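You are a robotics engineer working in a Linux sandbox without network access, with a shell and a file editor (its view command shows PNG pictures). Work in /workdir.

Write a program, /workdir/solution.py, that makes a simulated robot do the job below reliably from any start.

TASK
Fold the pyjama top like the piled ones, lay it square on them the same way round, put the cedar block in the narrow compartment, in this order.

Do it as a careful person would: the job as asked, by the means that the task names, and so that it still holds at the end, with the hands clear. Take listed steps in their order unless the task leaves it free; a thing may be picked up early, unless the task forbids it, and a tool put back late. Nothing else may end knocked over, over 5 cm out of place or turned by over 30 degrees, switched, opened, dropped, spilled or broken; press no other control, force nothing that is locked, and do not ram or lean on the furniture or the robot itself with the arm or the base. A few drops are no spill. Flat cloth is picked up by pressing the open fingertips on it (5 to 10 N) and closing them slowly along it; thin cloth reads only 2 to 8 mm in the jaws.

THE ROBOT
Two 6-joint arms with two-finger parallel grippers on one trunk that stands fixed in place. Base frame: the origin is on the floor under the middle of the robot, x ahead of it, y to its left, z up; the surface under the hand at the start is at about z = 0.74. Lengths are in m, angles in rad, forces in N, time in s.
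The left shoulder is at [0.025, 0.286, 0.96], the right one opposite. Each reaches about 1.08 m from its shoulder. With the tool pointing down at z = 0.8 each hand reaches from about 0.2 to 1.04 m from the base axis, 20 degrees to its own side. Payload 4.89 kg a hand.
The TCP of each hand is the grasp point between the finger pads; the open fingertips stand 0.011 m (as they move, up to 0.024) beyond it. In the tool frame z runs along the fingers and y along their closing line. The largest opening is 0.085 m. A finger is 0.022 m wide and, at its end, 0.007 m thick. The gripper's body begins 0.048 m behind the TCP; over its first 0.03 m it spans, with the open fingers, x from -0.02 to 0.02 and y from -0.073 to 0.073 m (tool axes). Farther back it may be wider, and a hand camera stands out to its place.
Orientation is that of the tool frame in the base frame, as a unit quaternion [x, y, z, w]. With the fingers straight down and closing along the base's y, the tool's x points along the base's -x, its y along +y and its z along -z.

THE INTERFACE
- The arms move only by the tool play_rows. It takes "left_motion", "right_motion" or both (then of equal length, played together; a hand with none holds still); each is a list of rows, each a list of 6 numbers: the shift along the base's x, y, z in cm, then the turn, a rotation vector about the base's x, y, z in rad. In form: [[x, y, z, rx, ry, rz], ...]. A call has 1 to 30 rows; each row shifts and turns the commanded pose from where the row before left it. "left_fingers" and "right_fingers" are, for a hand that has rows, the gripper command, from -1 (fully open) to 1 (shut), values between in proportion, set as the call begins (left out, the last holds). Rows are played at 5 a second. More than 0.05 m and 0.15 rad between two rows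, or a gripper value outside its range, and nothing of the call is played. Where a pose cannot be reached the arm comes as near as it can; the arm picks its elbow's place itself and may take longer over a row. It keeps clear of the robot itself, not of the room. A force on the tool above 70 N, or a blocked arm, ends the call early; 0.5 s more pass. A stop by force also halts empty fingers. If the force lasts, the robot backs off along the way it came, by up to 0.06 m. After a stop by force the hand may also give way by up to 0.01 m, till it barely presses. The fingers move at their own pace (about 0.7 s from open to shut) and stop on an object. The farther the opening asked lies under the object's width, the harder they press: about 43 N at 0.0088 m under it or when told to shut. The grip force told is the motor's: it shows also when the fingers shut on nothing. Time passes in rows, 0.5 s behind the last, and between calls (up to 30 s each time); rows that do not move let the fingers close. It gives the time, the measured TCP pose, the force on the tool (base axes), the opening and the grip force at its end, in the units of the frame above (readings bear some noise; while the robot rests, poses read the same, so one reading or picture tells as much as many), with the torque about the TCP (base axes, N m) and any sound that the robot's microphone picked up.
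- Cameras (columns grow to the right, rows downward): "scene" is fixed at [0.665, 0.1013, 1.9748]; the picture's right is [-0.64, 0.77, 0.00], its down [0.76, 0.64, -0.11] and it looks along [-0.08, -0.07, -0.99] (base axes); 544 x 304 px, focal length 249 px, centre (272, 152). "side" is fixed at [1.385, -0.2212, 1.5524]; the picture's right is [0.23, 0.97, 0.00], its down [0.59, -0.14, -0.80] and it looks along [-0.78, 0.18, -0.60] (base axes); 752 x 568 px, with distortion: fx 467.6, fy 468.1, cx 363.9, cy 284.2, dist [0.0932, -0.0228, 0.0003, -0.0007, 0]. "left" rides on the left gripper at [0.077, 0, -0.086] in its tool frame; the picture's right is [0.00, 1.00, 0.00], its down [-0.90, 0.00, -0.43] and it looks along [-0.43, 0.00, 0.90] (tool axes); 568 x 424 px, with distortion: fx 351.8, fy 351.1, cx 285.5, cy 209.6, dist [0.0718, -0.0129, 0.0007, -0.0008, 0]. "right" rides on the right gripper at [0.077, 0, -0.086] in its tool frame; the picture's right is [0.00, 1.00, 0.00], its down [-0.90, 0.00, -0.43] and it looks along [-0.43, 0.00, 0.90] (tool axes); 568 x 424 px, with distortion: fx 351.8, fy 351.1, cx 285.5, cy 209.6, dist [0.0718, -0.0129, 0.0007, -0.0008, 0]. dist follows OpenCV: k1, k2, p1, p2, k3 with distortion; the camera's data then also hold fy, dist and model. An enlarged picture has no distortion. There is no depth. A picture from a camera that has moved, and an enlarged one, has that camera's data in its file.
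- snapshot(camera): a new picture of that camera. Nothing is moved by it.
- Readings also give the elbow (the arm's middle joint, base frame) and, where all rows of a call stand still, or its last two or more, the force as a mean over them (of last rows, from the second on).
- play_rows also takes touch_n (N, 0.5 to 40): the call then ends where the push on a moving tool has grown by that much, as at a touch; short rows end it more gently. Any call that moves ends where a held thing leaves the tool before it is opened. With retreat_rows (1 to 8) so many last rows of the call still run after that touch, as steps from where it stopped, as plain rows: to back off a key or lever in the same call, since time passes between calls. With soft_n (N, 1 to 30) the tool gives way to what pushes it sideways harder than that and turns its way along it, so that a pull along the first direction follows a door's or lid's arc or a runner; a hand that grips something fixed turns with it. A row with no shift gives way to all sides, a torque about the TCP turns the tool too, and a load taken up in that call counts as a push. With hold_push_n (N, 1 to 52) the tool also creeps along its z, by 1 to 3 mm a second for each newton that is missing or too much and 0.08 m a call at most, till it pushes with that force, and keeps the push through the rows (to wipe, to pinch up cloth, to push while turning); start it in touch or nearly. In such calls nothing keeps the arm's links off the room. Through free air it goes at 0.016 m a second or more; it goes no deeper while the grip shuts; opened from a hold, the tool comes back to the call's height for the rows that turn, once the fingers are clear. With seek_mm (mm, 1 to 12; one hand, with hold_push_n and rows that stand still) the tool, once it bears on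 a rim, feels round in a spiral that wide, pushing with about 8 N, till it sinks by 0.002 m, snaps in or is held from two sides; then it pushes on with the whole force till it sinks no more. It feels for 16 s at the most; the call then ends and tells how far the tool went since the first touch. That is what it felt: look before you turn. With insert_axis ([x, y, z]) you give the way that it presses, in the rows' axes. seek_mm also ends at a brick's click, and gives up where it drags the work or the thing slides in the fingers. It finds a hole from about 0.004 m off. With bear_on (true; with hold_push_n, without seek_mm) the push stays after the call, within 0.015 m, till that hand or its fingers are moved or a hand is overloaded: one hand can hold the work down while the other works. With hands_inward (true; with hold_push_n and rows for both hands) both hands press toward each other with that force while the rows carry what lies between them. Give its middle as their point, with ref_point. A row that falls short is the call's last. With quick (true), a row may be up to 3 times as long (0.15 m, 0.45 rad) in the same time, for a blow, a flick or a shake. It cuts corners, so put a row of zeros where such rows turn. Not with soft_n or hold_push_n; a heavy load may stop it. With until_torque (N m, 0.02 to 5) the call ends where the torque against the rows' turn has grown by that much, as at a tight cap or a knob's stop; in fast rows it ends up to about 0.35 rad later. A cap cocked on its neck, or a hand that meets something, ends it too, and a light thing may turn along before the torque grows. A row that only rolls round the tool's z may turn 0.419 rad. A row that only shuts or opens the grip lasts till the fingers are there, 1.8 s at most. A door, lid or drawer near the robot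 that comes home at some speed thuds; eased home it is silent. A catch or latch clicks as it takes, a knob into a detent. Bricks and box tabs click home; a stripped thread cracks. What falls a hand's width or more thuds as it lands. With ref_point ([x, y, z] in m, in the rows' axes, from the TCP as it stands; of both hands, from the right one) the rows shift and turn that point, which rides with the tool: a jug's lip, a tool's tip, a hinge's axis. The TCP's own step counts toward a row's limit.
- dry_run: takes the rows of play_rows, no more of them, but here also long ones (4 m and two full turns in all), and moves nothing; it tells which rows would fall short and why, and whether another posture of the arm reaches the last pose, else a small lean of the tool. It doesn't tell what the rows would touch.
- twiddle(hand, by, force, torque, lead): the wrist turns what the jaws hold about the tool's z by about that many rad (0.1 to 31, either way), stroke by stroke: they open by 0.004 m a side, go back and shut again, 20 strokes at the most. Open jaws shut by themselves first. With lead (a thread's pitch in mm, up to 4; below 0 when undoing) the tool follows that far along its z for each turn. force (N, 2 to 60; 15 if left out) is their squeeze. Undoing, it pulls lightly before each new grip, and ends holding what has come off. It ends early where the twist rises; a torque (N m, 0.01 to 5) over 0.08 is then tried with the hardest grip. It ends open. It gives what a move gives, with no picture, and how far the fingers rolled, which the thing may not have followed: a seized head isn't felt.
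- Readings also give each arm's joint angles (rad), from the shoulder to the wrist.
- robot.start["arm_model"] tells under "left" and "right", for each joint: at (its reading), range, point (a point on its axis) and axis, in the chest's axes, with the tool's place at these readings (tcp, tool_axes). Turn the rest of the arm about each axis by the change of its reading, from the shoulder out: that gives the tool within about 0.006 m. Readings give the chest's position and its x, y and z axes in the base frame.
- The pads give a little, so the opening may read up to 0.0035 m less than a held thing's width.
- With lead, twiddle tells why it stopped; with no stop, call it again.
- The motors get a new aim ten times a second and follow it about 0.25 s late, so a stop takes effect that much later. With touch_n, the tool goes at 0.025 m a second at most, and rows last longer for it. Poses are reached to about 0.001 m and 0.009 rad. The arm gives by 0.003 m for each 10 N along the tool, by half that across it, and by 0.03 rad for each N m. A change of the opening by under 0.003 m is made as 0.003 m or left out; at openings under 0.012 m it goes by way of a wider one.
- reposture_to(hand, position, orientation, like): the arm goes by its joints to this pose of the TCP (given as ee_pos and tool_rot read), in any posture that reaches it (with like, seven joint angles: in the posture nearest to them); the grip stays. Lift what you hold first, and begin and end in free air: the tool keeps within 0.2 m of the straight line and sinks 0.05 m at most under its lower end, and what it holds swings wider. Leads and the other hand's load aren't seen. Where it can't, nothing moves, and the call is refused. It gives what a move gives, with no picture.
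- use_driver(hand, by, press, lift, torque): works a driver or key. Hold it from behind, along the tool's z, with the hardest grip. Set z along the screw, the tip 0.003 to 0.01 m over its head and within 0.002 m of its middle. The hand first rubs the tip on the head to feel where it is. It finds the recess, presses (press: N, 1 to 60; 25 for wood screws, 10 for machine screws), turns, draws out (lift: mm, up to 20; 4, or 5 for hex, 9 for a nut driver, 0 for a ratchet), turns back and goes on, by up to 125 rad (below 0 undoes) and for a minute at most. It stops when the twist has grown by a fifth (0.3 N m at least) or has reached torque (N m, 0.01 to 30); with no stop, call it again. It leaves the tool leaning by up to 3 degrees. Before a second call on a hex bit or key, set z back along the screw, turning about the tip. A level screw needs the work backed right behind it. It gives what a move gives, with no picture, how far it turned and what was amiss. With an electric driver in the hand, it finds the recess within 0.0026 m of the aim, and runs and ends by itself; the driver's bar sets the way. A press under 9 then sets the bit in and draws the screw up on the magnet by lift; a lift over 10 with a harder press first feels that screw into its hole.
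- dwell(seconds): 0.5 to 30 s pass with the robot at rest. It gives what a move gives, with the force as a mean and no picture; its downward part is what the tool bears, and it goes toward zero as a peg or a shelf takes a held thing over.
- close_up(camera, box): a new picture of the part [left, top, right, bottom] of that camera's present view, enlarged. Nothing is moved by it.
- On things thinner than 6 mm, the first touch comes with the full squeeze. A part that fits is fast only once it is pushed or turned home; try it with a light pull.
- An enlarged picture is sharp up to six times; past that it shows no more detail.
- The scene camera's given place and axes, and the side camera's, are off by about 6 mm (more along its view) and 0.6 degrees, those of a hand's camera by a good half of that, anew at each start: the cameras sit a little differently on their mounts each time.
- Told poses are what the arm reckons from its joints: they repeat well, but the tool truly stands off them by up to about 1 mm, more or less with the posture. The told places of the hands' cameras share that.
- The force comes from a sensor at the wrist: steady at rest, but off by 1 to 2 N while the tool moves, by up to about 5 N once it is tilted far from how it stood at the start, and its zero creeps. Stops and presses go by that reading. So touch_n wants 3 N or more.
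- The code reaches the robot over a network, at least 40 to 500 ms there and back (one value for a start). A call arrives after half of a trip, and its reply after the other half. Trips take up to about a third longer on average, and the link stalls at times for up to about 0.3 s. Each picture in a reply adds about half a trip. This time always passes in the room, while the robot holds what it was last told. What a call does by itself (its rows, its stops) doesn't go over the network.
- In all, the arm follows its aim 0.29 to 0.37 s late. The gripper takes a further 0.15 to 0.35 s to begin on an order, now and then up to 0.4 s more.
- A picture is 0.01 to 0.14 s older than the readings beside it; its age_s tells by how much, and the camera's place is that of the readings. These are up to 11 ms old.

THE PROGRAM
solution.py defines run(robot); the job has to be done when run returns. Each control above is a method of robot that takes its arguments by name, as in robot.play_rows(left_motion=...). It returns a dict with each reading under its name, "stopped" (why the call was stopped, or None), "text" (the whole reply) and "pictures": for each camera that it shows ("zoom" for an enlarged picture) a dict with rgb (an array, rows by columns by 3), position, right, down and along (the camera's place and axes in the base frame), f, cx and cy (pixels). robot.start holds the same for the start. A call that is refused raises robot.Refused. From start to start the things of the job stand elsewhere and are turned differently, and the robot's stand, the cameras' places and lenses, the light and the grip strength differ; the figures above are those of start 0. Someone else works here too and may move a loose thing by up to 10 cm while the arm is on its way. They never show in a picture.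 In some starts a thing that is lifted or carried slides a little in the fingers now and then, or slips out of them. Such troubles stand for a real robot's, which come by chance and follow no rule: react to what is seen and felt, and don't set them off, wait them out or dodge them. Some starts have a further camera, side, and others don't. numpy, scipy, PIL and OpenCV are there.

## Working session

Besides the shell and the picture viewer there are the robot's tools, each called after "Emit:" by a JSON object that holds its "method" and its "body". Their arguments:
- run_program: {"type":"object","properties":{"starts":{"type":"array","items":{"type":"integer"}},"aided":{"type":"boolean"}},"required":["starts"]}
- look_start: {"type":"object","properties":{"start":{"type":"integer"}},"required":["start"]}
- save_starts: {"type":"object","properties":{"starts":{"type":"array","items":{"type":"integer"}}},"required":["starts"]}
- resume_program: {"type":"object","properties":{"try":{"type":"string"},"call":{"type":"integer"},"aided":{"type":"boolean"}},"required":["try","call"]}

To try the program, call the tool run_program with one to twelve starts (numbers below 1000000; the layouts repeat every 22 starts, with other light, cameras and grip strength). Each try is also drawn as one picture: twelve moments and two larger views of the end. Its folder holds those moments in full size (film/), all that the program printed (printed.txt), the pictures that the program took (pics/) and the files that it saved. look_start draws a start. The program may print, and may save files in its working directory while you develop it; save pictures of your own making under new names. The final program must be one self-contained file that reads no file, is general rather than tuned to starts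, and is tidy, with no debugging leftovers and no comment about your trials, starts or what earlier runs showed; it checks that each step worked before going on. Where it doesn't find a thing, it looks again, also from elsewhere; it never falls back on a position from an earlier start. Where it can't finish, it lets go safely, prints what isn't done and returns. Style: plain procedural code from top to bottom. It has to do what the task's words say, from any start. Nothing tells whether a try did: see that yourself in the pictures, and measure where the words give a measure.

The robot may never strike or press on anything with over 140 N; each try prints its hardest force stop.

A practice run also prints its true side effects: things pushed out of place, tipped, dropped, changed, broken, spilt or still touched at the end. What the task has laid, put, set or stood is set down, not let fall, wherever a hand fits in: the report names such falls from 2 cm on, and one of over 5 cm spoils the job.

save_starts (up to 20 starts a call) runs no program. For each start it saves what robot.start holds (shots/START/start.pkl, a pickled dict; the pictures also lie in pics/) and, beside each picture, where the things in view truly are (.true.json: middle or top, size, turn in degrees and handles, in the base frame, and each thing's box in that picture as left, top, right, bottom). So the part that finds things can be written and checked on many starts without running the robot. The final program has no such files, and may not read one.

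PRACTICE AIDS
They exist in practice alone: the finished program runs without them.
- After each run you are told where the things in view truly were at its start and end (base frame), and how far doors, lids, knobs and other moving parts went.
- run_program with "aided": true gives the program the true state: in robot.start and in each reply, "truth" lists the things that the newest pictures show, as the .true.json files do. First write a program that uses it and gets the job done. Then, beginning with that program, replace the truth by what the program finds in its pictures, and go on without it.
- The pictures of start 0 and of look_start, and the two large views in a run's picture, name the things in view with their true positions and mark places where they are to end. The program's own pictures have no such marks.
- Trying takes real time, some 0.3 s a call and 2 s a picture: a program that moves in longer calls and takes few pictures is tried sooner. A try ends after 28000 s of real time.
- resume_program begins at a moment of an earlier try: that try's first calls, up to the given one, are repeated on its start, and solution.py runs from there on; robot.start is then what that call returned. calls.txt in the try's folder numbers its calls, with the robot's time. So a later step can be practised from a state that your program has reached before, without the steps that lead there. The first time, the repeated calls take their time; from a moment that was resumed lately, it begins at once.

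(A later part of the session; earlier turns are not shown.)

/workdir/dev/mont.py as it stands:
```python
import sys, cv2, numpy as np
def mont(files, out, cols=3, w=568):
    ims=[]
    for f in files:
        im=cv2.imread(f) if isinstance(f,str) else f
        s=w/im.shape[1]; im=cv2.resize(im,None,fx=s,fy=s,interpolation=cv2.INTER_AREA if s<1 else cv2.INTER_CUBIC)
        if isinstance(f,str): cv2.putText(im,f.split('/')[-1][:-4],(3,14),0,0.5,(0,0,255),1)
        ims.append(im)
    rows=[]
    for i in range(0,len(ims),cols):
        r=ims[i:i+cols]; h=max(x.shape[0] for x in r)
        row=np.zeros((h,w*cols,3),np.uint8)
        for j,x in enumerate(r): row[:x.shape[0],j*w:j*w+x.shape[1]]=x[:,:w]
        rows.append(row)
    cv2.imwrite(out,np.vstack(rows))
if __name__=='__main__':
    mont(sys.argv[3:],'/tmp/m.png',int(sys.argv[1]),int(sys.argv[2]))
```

View /tmp/m.png

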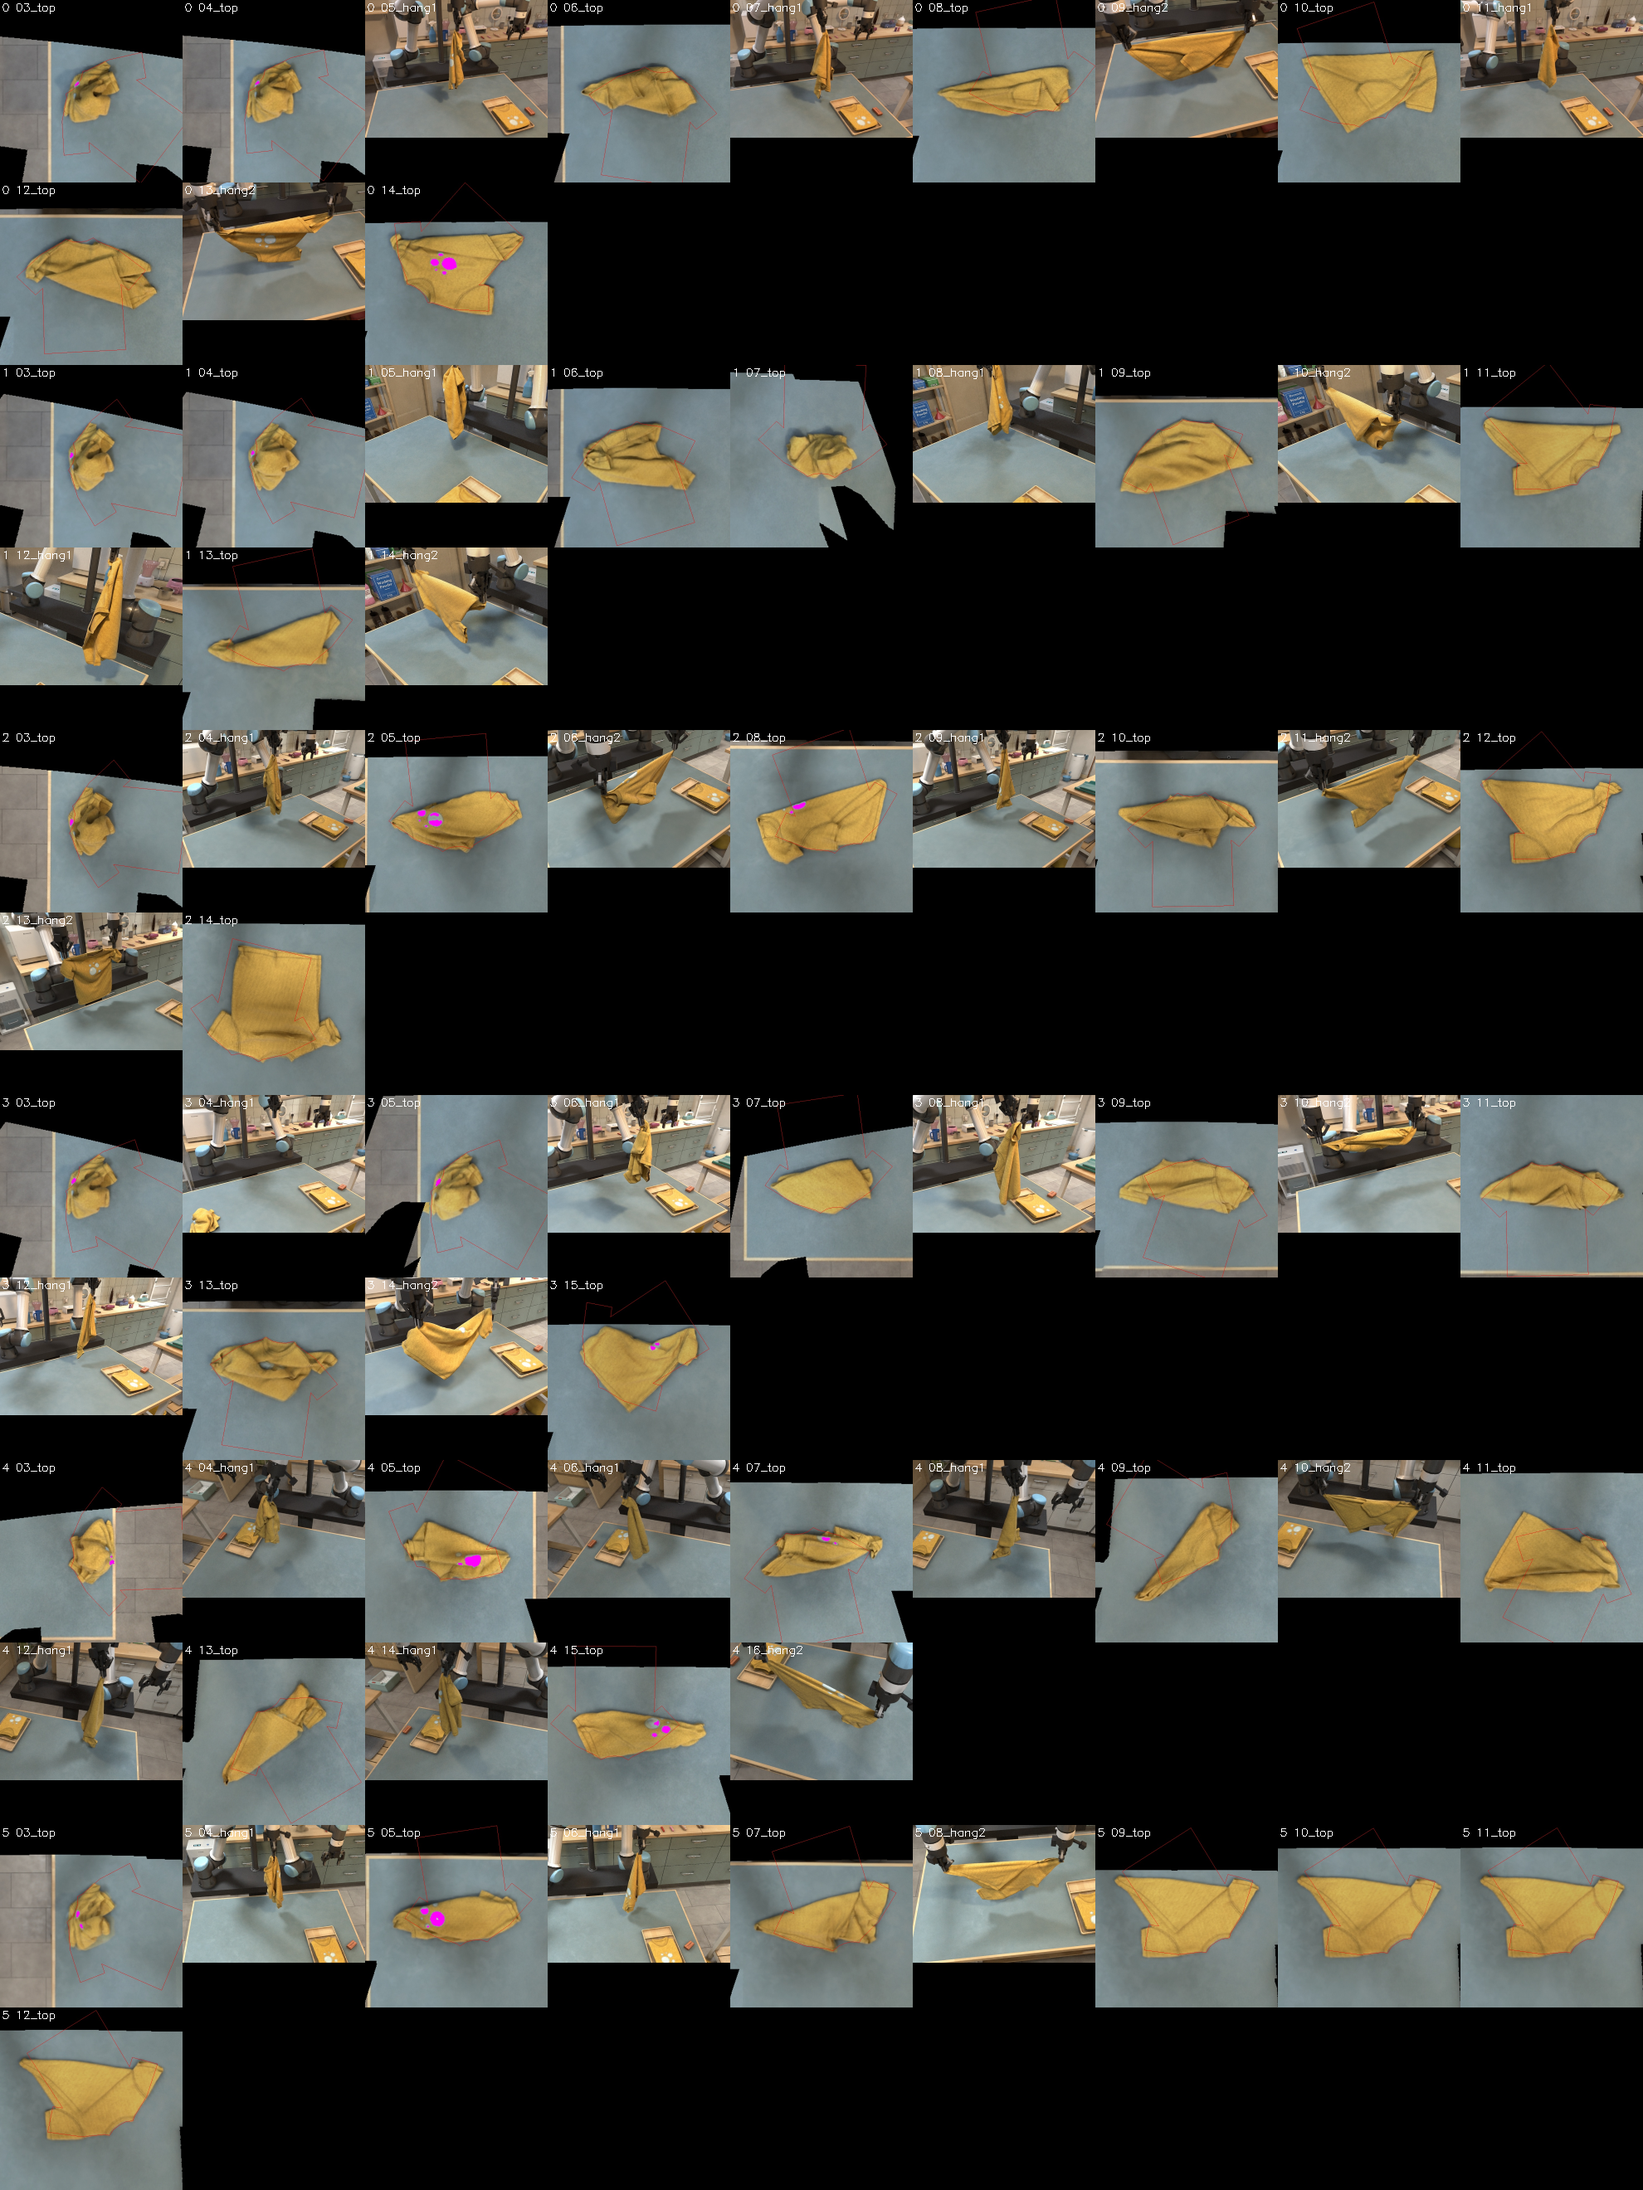

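```bash
cd /workdir; for s in 0 2 5; do echo == $s; grep "pinch" runs/006_start$s/log.txt | sed 's/array//g; s/  */ /g' | cut -c1-230; done; tail -22 runs/006_start5/calls.txt | tr '\n' ';'; python3 dev/mont.py 2 800 runs/006_start2/v14_top.jpg runs/006_start5/v12_top.jpg
```

```text
== 0
[ 56 29.7] pinch {'right': (([ 0.5061, -0.4382, 0.742 , 0.2606, 0. , -0. ]), 0.0, [-0.9, -0.8, 5.4])}
[ 107 43.1] pinch {'right': (([ 0.5119, -0.4303, 0.7415, -0.7885, -0.0037, 0.0015]), 0.002, [-0.8, 0.0, 7.2])}
[ 221 71.1] pinch {'right': (([ 0.5469, -0.17 , 0.7419, 0.5258, -0.0028, -0.0049]), 0.002, [-0.4, -0.3, 7.2])}
[ 349 100.5] pinch {'left': (([ 0.5314, 0.0312, 0.7448, -1.5708, -0.0028, -0.0057]), 0.0028, [-0.9, 0.5, 7.3]), 'right': (([ 0.5581, -0.4042, 0.7414, -0.5239, 0.0037, -0.0093]), 0.0032, [0.6, 1.3, 5.6])}
[ 465 129.8] pinch {'left': (([ 0.6081, 0.0413, 0.7405, -1.8302, -0.0039, -0.008 ]), 0.0032, [-0.1, -1.6, 7.2])}
[ 614 157.4] pinch {'left': (([ 0.4837, 0.0483, 0.7405, 0.7859, -0.0011, -0.0026]), 0.0024, [-0.6, 0.0, 6.5]), 'right': (([ 0.4018, -0.3863, 0.7435, 1.3142, -0.006 , -0.0021]), 0.0044, [-1.0, 0.5, 6.7])}
[ 732 180.3] pinch {'left': (([ 0.6341, -0.186 , 0.7399, -0.277 , -0.0006, -0.004 ]), 0.0, [-1.0, 0.8, 5.9]), 'right': (([ 0.4619, -0.3679, 0.7424, -1.2154, 0.0011, 0.0016]), 0.0028, [-1.5, -0.2, 7.1])}
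== 2
[ 82 38.2] pinch {'right': (([ 0.5247, -0.5015, 0.7422, 1.049 , -0.0025, -0.0037]), 0.0028, [0.1, 1.0, 7.2])}
[ 222 70.7] pinch {'left': (([ 0.4912, -0.0859, 0.7414, -1.3026, 0.0036, -0.0052]), 0.002, [-1.0, 0.8, 6.7]), 'right': (([ 0.5243, -0.5203, 0.7416, 0.7885, -0.0048, -0.0042]), 0.004, [-0.9, 0.0, 6.2])}
[ 334 104.0] pinch {'right': (([ 0.3941, -0.0055, 0.7395, 1.8374, -0.0028, -0.0004]), 0.002, [-1.1, -0.5, 5.1])}
[ 494 137.9] pinch {'left': (([ 0.48 , 0.0916, 0.7417, 0.002 , 0. , -0.004 ]), 0.0032, [0.2, -0.7, 7.0]), 'right': (([ 0.4345, -0.3518, 0.7417, 0.2606, 0.0033, -0.0097]), 0.0048, [-0.7, -0.3, 6.8])}
[ 646 165.8] pinch {'left': (([ 0.4962, 0.0611, 0.7419, 1.3882, 0.0028, -0.0003]), 0.004, [-0.2, 0.6, 7.5]), 'right': (([ 0.6926, -0.1661, 0.7404, 0.044 , 0.0001, -0.006 ]), 0.0036, [1.0, -0.1, 6.8])}
== 5
[ 64 36.2] pinch {'right': (([ 0.4327, -0.3937, 0.7426, 0.7796, -0.0029, -0.0034]), 0.0016, [-0.5, 0.0, 6.3])}
[ 181 65.1] pinch {'left': (([ 0.4165, 0.0034, 0.7402, -1.3142, -0.0032, 0.0024]), 0.0023, [-0.5, 1.2, 5.7])}
[ 298 94.6] pinch {'left': (([ 0.2998, 0.1918, 0.7402, -1.568 , 0.0028, -0.0057]), 0.0039, [-0.7, 0.3, 6.6]), 'right': (([ 0.437 , -0.2553, 0.7417, -0.2586, 0.0032, -0.0065]), 0.0035, [0.1, -2.3, 8.0])}
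[ 395 120.8] pinch {'left': (([ 0.516 , 0.1672, 0.7395, -2.106 , -0.0017, -0.001 ]), 0.0, [-0.8, 1.2, 8.2]), 'right': (([ 0.6222, -0. , 0.7399, 0.094 , -0.004 , -0.0002]), 0.0, [-0.2, -1.6, 6.6])}
[ 443 136.0] pinch {'left': (([ 0.5204, 0.1658, 0.7412, 1.0294, -0.0008, -0.0027]), 0.0, [0.4, -0.1, 0.5]), 'right': (([ 0.6269, -0.0039, 0.7401, 0.086 , -0.0017, -0.0081]), 0.0, [-0.2, -1.1, 3.8])}
[ 482 151.0] pinch {'left': (([ 0.5196, 0.1662, 0.7414, -2.1177, 0.0017, 0.001 ]), 0.0, [0.3, 0.2, 0.4]), 'right': (([ 0.6234, -0.0036, 0.7409, 0.082 , -0.002 , -0.0001]), 0.0, [0.3, -0.5, 1.7])}
[ 524 167.4] pinch {'left': (([ 0.5206, 0.1659, 0.7408, -2.1132, -0.001 , 0.0017]), 0.0, [0.4, 0.5, 0.9]), 'right': (([ 0.624 , -0.0038, 0.7399, 0.082 , -0.0018, -0.0041]), 0.0, [-0.3, -1.0, 5.3])}
67 129.1 s snapshot;68 132.5 s play_rows;69 134.0 s play_rows;70 136.0 s play_rows;71 137.7 s play_rows;72 139.1 s play_rows;73 142.1 s play_rows;74 142.3 s snapshot;75 142.6 s snapshot;76 147.5 s play_rows;77 149.0 s play_rows;78 151.0 s play_rows;79 152.6 s play_rows;80 154.1 s play_rows;81 158.3 s play_rows;82 158.6 s snapshot;83 158.9 s snapshot;84 163.9 s play_rows;85 165.3 s play_rows;86 167.4 s play_rows;87 169.2 s play_rows;88 170.7 s play_rows;
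```

View /tmp/m.png

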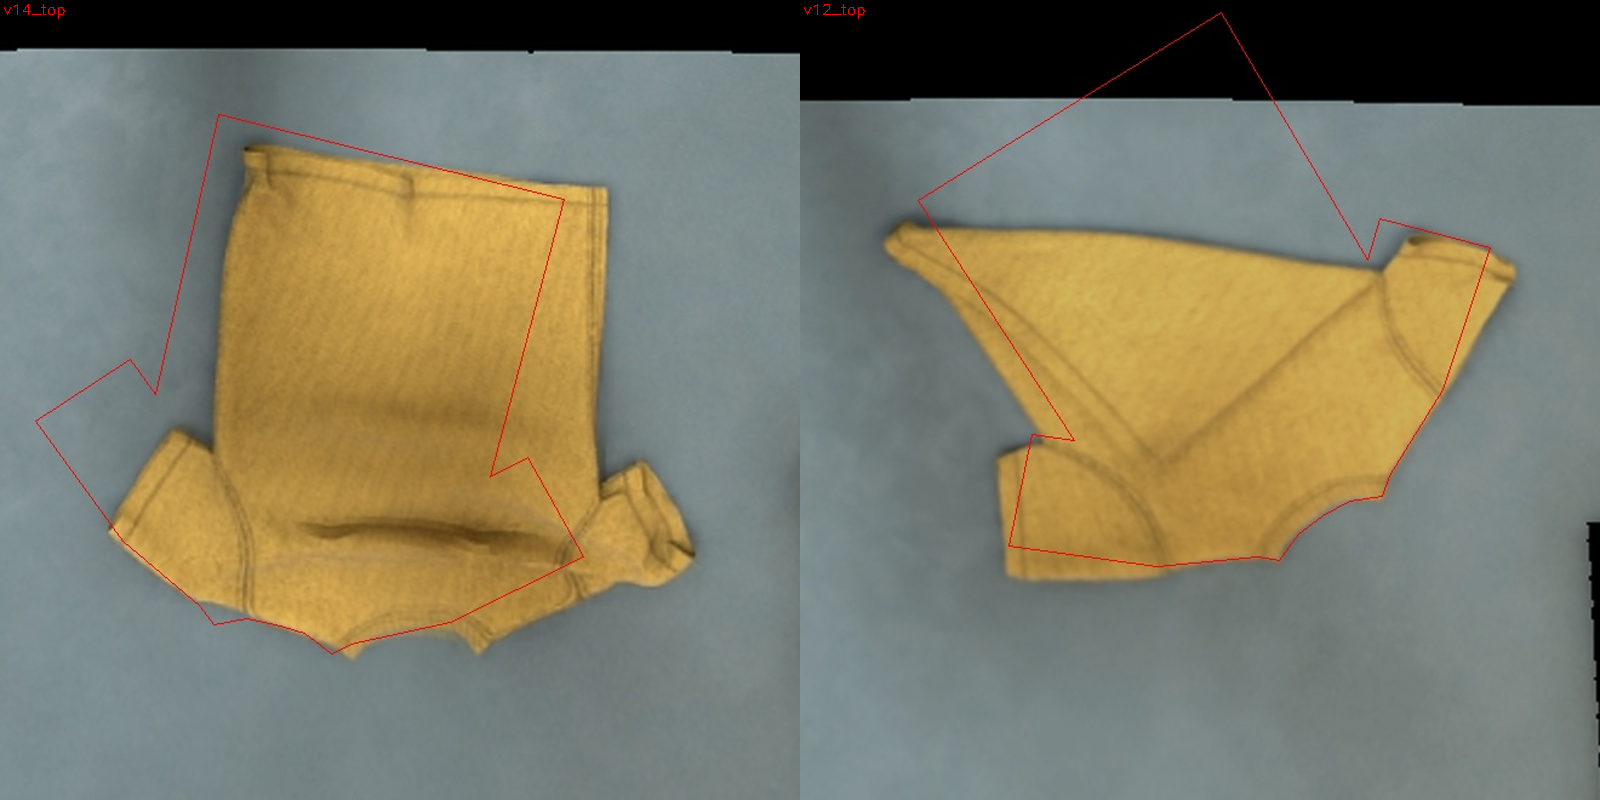

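```bash
cd /workdir; ls; ls runs; wc -l src/*; cat src/10_head.py src/20_arm.py
```

```text
dev
pics
runs
shots
solution.py
src
start0
002_start0
003_start0
003_start2
003_start3
004_start0
004_start12
004_start2
004_start3
005_start0
005_start12
005_start2
005_start3
005_start7
005_start9
006_start0
006_start1
006_start2
006_start3
006_start4
006_start5
   79 src/10_head.py
  206 src/20_arm.py
  173 src/30_cam.py
  169 src/40_find.py
  261 src/50_spread.py
    9 src/90_run.py
   58 src/95_dbg.py
  955 total
"""Fold the pyjama top, lay it on the pile and put the cedar block in the narrow compartment.

A hand's pose is the array [x, y, z, yaw, tilt_x, tilt_y]: the place of its fingertips, its turn
about the vertical, and its lean as a level rotation vector. A frame on the table is [x, y, angle].
"""
import itertools

import cv2
import numpy as np
from scipy import ndimage
from scipy.optimize import least_squares
from scipy.spatial.transform import Rotation

HANDS = ("left", "right")
SIDE = {"left": 1.0, "right": -1.0}
OTHER = {"left": "right", "right": "left"}
TABLE_Z = 0.74
TIP = 0.026             # the shut fingertips stand this far beyond the TCP
OPEN = 0.085
DOWN = Rotation.from_quat([0, 1, 0, 0])

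state = {}              # the robot, its last reading and what has been found out so far


class Failed(Exception):
    """A step did not work."""


def say(text):
    print(f"{state['reading']['time']:6.1f} s  {text}")


# ---------------------------------------------------------------- plane geometry

def unit(v):
    v = np.asarray(v, float)
    return v / np.maximum(np.linalg.norm(v, axis=-1, keepdims=True), 1e-9)


def heading(v):
    return np.arctan2(v[1], v[0])


def direction(angle):
    return np.stack([np.cos(angle), np.sin(angle)], -1)


def wrap(angle, period=2 * np.pi):
    return (angle + period / 2) % period - period / 2


def to_table(frame, points):
    """Points given in a frame, as table coordinates."""
    c, s = np.cos(frame[2]), np.sin(frame[2])
    return np.asarray(points, float) @ np.array([[c, s], [-s, c]]) + frame[:2]


def to_frame(frame, points):
    c, s = np.cos(frame[2]), np.sin(frame[2])
    return (np.asarray(points, float) - frame[:2]) @ np.array([[c, -s], [s, c]])


def at_height(points, z):
    points = np.asarray(points, float)
    return np.concatenate([points, np.full(points.shape[:-1] + (1,), z)], -1)


def rectangle(x0, x1, y0, y1):
    return np.array([[x0, y0], [x1, y0], [x1, y1], [x0, y1]], float)


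def along_line(corners, spacing, closed=False):
    """Evenly spaced points on a polyline."""
    corners = np.vstack([corners, corners[:1]]) if closed else np.asarray(corners, float)
    run = np.r_[0, np.cumsum(np.linalg.norm(np.diff(corners, axis=0), axis=1))]
    at = np.linspace(0, run[-1], max(2, int(round(run[-1] / spacing)) + 1))
    points = np.stack([np.interp(at, run, c) for c in corners.T], -1)
    return points[:-1] if closed else points


# ---------------------------------------------------------------- the arms' geometry

UPPER_ARM, FOREARM, WRIST_SIDE, WRIST_LINK, TOOL_LENGTH = 0.425, 0.392, 0.127, 0.1, 0.242
FULL_STRETCH = 0.795


def shoulder(hand):
    return np.array([0.06, 0.42 * SIDE[hand], 0.96])


def pose(xy, height, yaw=0.0, tilt=(0.0, 0.0)):
    """The pose with the fingertips that high over a point of the table."""
    return np.array([xy[0], xy[1], TABLE_Z + height, yaw, tilt[0], tilt[1]], float)


def pointing(way, angle):
    """The tilt that swings the fingers by an angle from straight down toward a level direction."""
    return angle * np.array([way[1], -way[0]])


def orientation(poses):
    poses = np.asarray(poses, float)
    turn = Rotation.from_rotvec(poses[..., 3:4] * [0, 0, 1.0])
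    return Rotation.from_rotvec(at_height(poses[..., 4:], 0.0)) * turn * DOWN


def measured_pose(hand):
    rotation = Rotation.from_quat(state["reading"][hand + "_tool_rot"])
    axis = rotation.apply([0, 0, 1.0])
    tilt = pointing(unit(axis[:2]), np.arccos(np.clip(-axis[2], -1, 1)))
    turn = Rotation.from_rotvec([*tilt, 0]).inv() * rotation * DOWN.inv()
    tip = np.asarray(state["reading"][hand + "_ee_pos"]) + TIP * axis
    return np.r_[tip, turn.as_rotvec()[2], tilt]


def wrist_points(hand, poses):
    """The wrist's three joints, from the tool inward, and the bearing of the arm's plane."""
    axis = orientation(poses).apply([0, 0, 1.0])
    outer = poses[:, :3] - (TIP + TOOL_LENGTH) * axis
    offset = outer - shoulder(hand)
    radius = np.maximum(np.hypot(offset[:, 0], offset[:, 1]), WRIST_SIDE)
    bearing = np.arctan2(offset[:, 1], offset[:, 0]) + SIDE[hand] * np.arcsin(WRIST_SIDE / radius)
    normal = at_height(direction(bearing + np.pi / 2), 0.0)
    middle = outer - WRIST_LINK * unit(np.cross(axis, normal))
    return outer, middle, middle + SIDE[hand] * WRIST_SIDE * normal, bearing


def stretch(hand, poses):
    return np.linalg.norm(wrist_points(hand, poses)[2] - shoulder(hand), axis=1)


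def lean_to_reach(hand, poses):
    """The poses, each leaning outward no more than it must to be reached."""
    poses = np.array(poses, float)
    outward = unit(poses[:, :2] - shoulder(hand)[:2])
    for _ in range(110):
        short = stretch(hand, poses) > FULL_STRETCH
        if not short.any():
            break
        poses[short, 4:] += 0.01 * outward[short, ::-1] * [1, -1]
    return poses


def spare_reach(hand, xy, height, lean):
    """How much farther the arm could stretch when it puts its fingertips there at that lean."""
    radius = np.linalg.norm(np.asarray(xy) - shoulder(hand)[:2], axis=-1)
    length = TIP + TOOL_LENGTH
    out = np.sqrt(np.maximum(radius ** 2 - WRIST_SIDE ** 2, 0))
    out = out - length * np.sin(lean) - WRIST_LINK * np.cos(lean)
    up = TABLE_Z + height + length * np.cos(lean) - WRIST_LINK * np.sin(lean) - shoulder(hand)[2]
    return np.minimum(FULL_STRETCH - np.hypot(out, up), radius - 0.27)


def arm_spheres(hand, poses):
    """Spheres that cover the arm in each pose: centres (pose, sphere, 3) and radii."""
    outer, middle, inner, _ = wrist_points(hand, poses)
    span = inner - shoulder(hand)
    length = np.clip(np.linalg.norm(span, axis=1, keepdims=True), 0.1, UPPER_ARM + FOREARM - 1e-4)
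    foot = (UPPER_ARM ** 2 - FOREARM ** 2 + length ** 2) / (2 * length)
    up = unit([0, 0, 1.0] - unit(span) * unit(span)[:, 2:])
    elbow = shoulder(hand) + foot * unit(span) + np.sqrt(UPPER_ARM ** 2 - foot ** 2) * up
    beside = unit(middle - inner) * 0.135
    tool = np.array([[0, 0, 0.01, 0.025], [0, 0.03, -0.02, 0.022], [0, -0.03, -0.02, 0.022],
                     [0, 0.045, -0.06, 0.028], [0, -0.045, -0.06, 0.028], [0.08, 0, -0.09, 0.035]]
                    + [[0, 0, -z, 0.047] for z in np.arange(0.09, 0.30, 0.04)])
    axes = orientation(poses).as_matrix()
    tcp = poses[:, :3] - TIP * axes[:, :, 2]
    centres, radii = [tcp[:, None] + np.einsum("pij,sj->psi", axes, tool[:, :3])], list(tool[:, 3])
    for a, b, last, count, radius in ((outer, middle, 1.4, 4, 0.047), (middle, inner, 1.2, 4, 0.05),
                                      (inner, elbow, 1.0, 9, 0.055), (elbow, elbow + beside, 1.0, 3, 0.07)):
        centres.append(a[:, None] + np.linspace(0, last, count)[:, None] * (b - a)[:, None])
        radii += [radius] * count
    return np.concatenate(centres, 1), np.array(radii)


def arm_gap(paths):
    """The least distance between the two arms along their paths; a hand with none stands still."""
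    (a, ra), (b, rb) = (arm_spheres(h, paths[h] if h in paths else measured_pose(h)[None]) for h in HANDS)
    return (np.linalg.norm(a[:, :, None] - b[:, None], axis=-1) - ra[:, None] - rb).min()


def sample_paths(waypoints, step=0.045, turn=0.13):
    """Poses one row apart along each hand's waypoints, the first and the last included."""
    paths = {h: [lean_to_reach(h, w[:1])] for h, w in waypoints.items()}
    for k in range(1, len(next(iter(waypoints.values())))):
        share = np.linspace(0, 1, 41)[:, None]
        fine = {h: lean_to_reach(h, w[k - 1] + share * (w[k] - w[k - 1])) for h, w in waypoints.items()}
        steps = np.array([np.diff(f, axis=0) for f in fine.values()])
        angle = np.linalg.norm(steps[..., 3:], axis=-1)
        cost = np.maximum((np.linalg.norm(steps[..., :3], axis=-1) + TIP * angle) / step, angle / turn)
        run = np.r_[0, np.cumsum(cost.max(0) + 1e-6)]
        at = np.linspace(0, run[-1], int(np.ceil(run[-1])) + 1)[1:]
        for h, f in fine.items():
            paths[h].append(np.stack([np.interp(at, run, c) for c in f.T], -1))
    return {h: np.vstack(p) for h, p in paths.items()}


def ease(waypoints):
    """The smallest margin, in metres, that the waypoints leave in reach, wrist turn and clearance."""
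    paths = sample_paths(waypoints, step=0.06, turn=0.3)
    margins = [arm_gap(paths)] if len(paths) == 2 else []
    for hand, path in paths.items():
        twist = np.abs(path[:, 3] - wrist_points(hand, path)[3]).max()
        margins += [0.1 * (min(2.85 - twist, 3.05 - np.abs(path[:, 3]).max())),
                    10 * (FULL_STRETCH + 0.01 - stretch(hand, path).max())]
    return min(margins)


# ---------------------------------------------------------------- moving

def opening(hand):
    return state["reading"][hand + "_grip_width"]


def holds_cloth(hand):
    return opening(hand) > 0.0007


def play(rows, fingers=None, **options):
    for hand in rows:
        options[hand + "_motion"] = np.asarray(rows[hand], float).tolist()
        if fingers and hand in fingers:
            options[hand + "_fingers"] = float(np.clip(1 - 2 * fingers[hand] / OPEN, -1, 1))
    state["reading"] = state["robot"].play_rows(**options)
    return state["reading"]["stopped"]


def hold_still(hands, rows=1, fingers=None, **options):
    return play({h: np.zeros((rows, 6)) for h in hands}, fingers, **options)


def move(goals, step=0.045, turn=0.13, fingers=None, **options):
    """Take each hand through its list of poses. Only a touch that was asked for may stop it."""
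    waypoints = {h: np.vstack([measured_pose(h), g]) for h, g in goals.items()}
    paths = sample_paths(waypoints, step, turn)
    if arm_gap({h: p[1:] for h, p in paths.items()}) < min(0.0, arm_gap({}) - 0.002):
        raise Failed("the arms would meet")
    rows = {}
    for hand, path in paths.items():
        path[0] = waypoints[hand][0]
        rotations = orientation(path)
        tcp = path[:, :3] - TIP * rotations.apply([0, 0, 1.0])
        rows[hand] = np.hstack([100 * np.diff(tcp, axis=0), (rotations[1:] * rotations[:-1].inv()).as_rotvec()])
    for first in range(0, len(rows[hand]), 30):
        stopped = play({h: r[first:first + 30] for h, r in rows.items()}, fingers, **options)
        if stopped and "touch_n" in options and "as was asked" in stopped:
            return True
        if stopped:
            raise Failed(stopped)
    if max(np.linalg.norm(measured_pose(h)[:3] - p[-1, :3]) for h, p in paths.items()) > 0.02:
        raise Failed("a hand fell short of its goal")
    return False


def shifted(hand, x=0.0, y=0.0, z=0.0):
    return measured_pose(hand) + [x, y, z, 0, 0, 0]


def rest_pose(hand):
    return pose((0.38, 0.5 * SIDE[hand]), 0.4)


def travel(goals, fingers=None):
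    """Bring empty hands to poses in free air, in an order in which the arms keep apart."""
    now = {h: measured_pose(h) for h in HANDS}
    rest = {h: rest_pose(h) for h in HANDS}
    final = {h: goals.get(h, now[h]) for h in HANDS}
    idle = {h: goals.get(h, rest[h]) for h in HANDS}
    routes = [[final], [idle]]
    for hand in HANDS:
        other = OTHER[hand]
        routes += [[{hand: idle[hand], other: now[other]}, idle],
                   [{hand: now[hand], other: rest[other]}, {hand: idle[hand], other: rest[other]}, idle]]
    routes.append([rest, idle])
    best, best_gap = None, -1.0
    for route in routes:
        paths = sample_paths({h: np.array([now[h]] + [leg[h] for leg in route]) for h in HANDS}, 0.06, 0.3)
        gap = arm_gap(paths)
        if gap > best_gap + 0.005:
            best, best_gap = route, gap
        if gap > 0.03:
            break
    moving = [h for h in HANDS if h in goals or any(leg[h] is not now[h] for leg in best)]
    move({h: [leg[h] for leg in best] for h in moving}, fingers=fingers)
```

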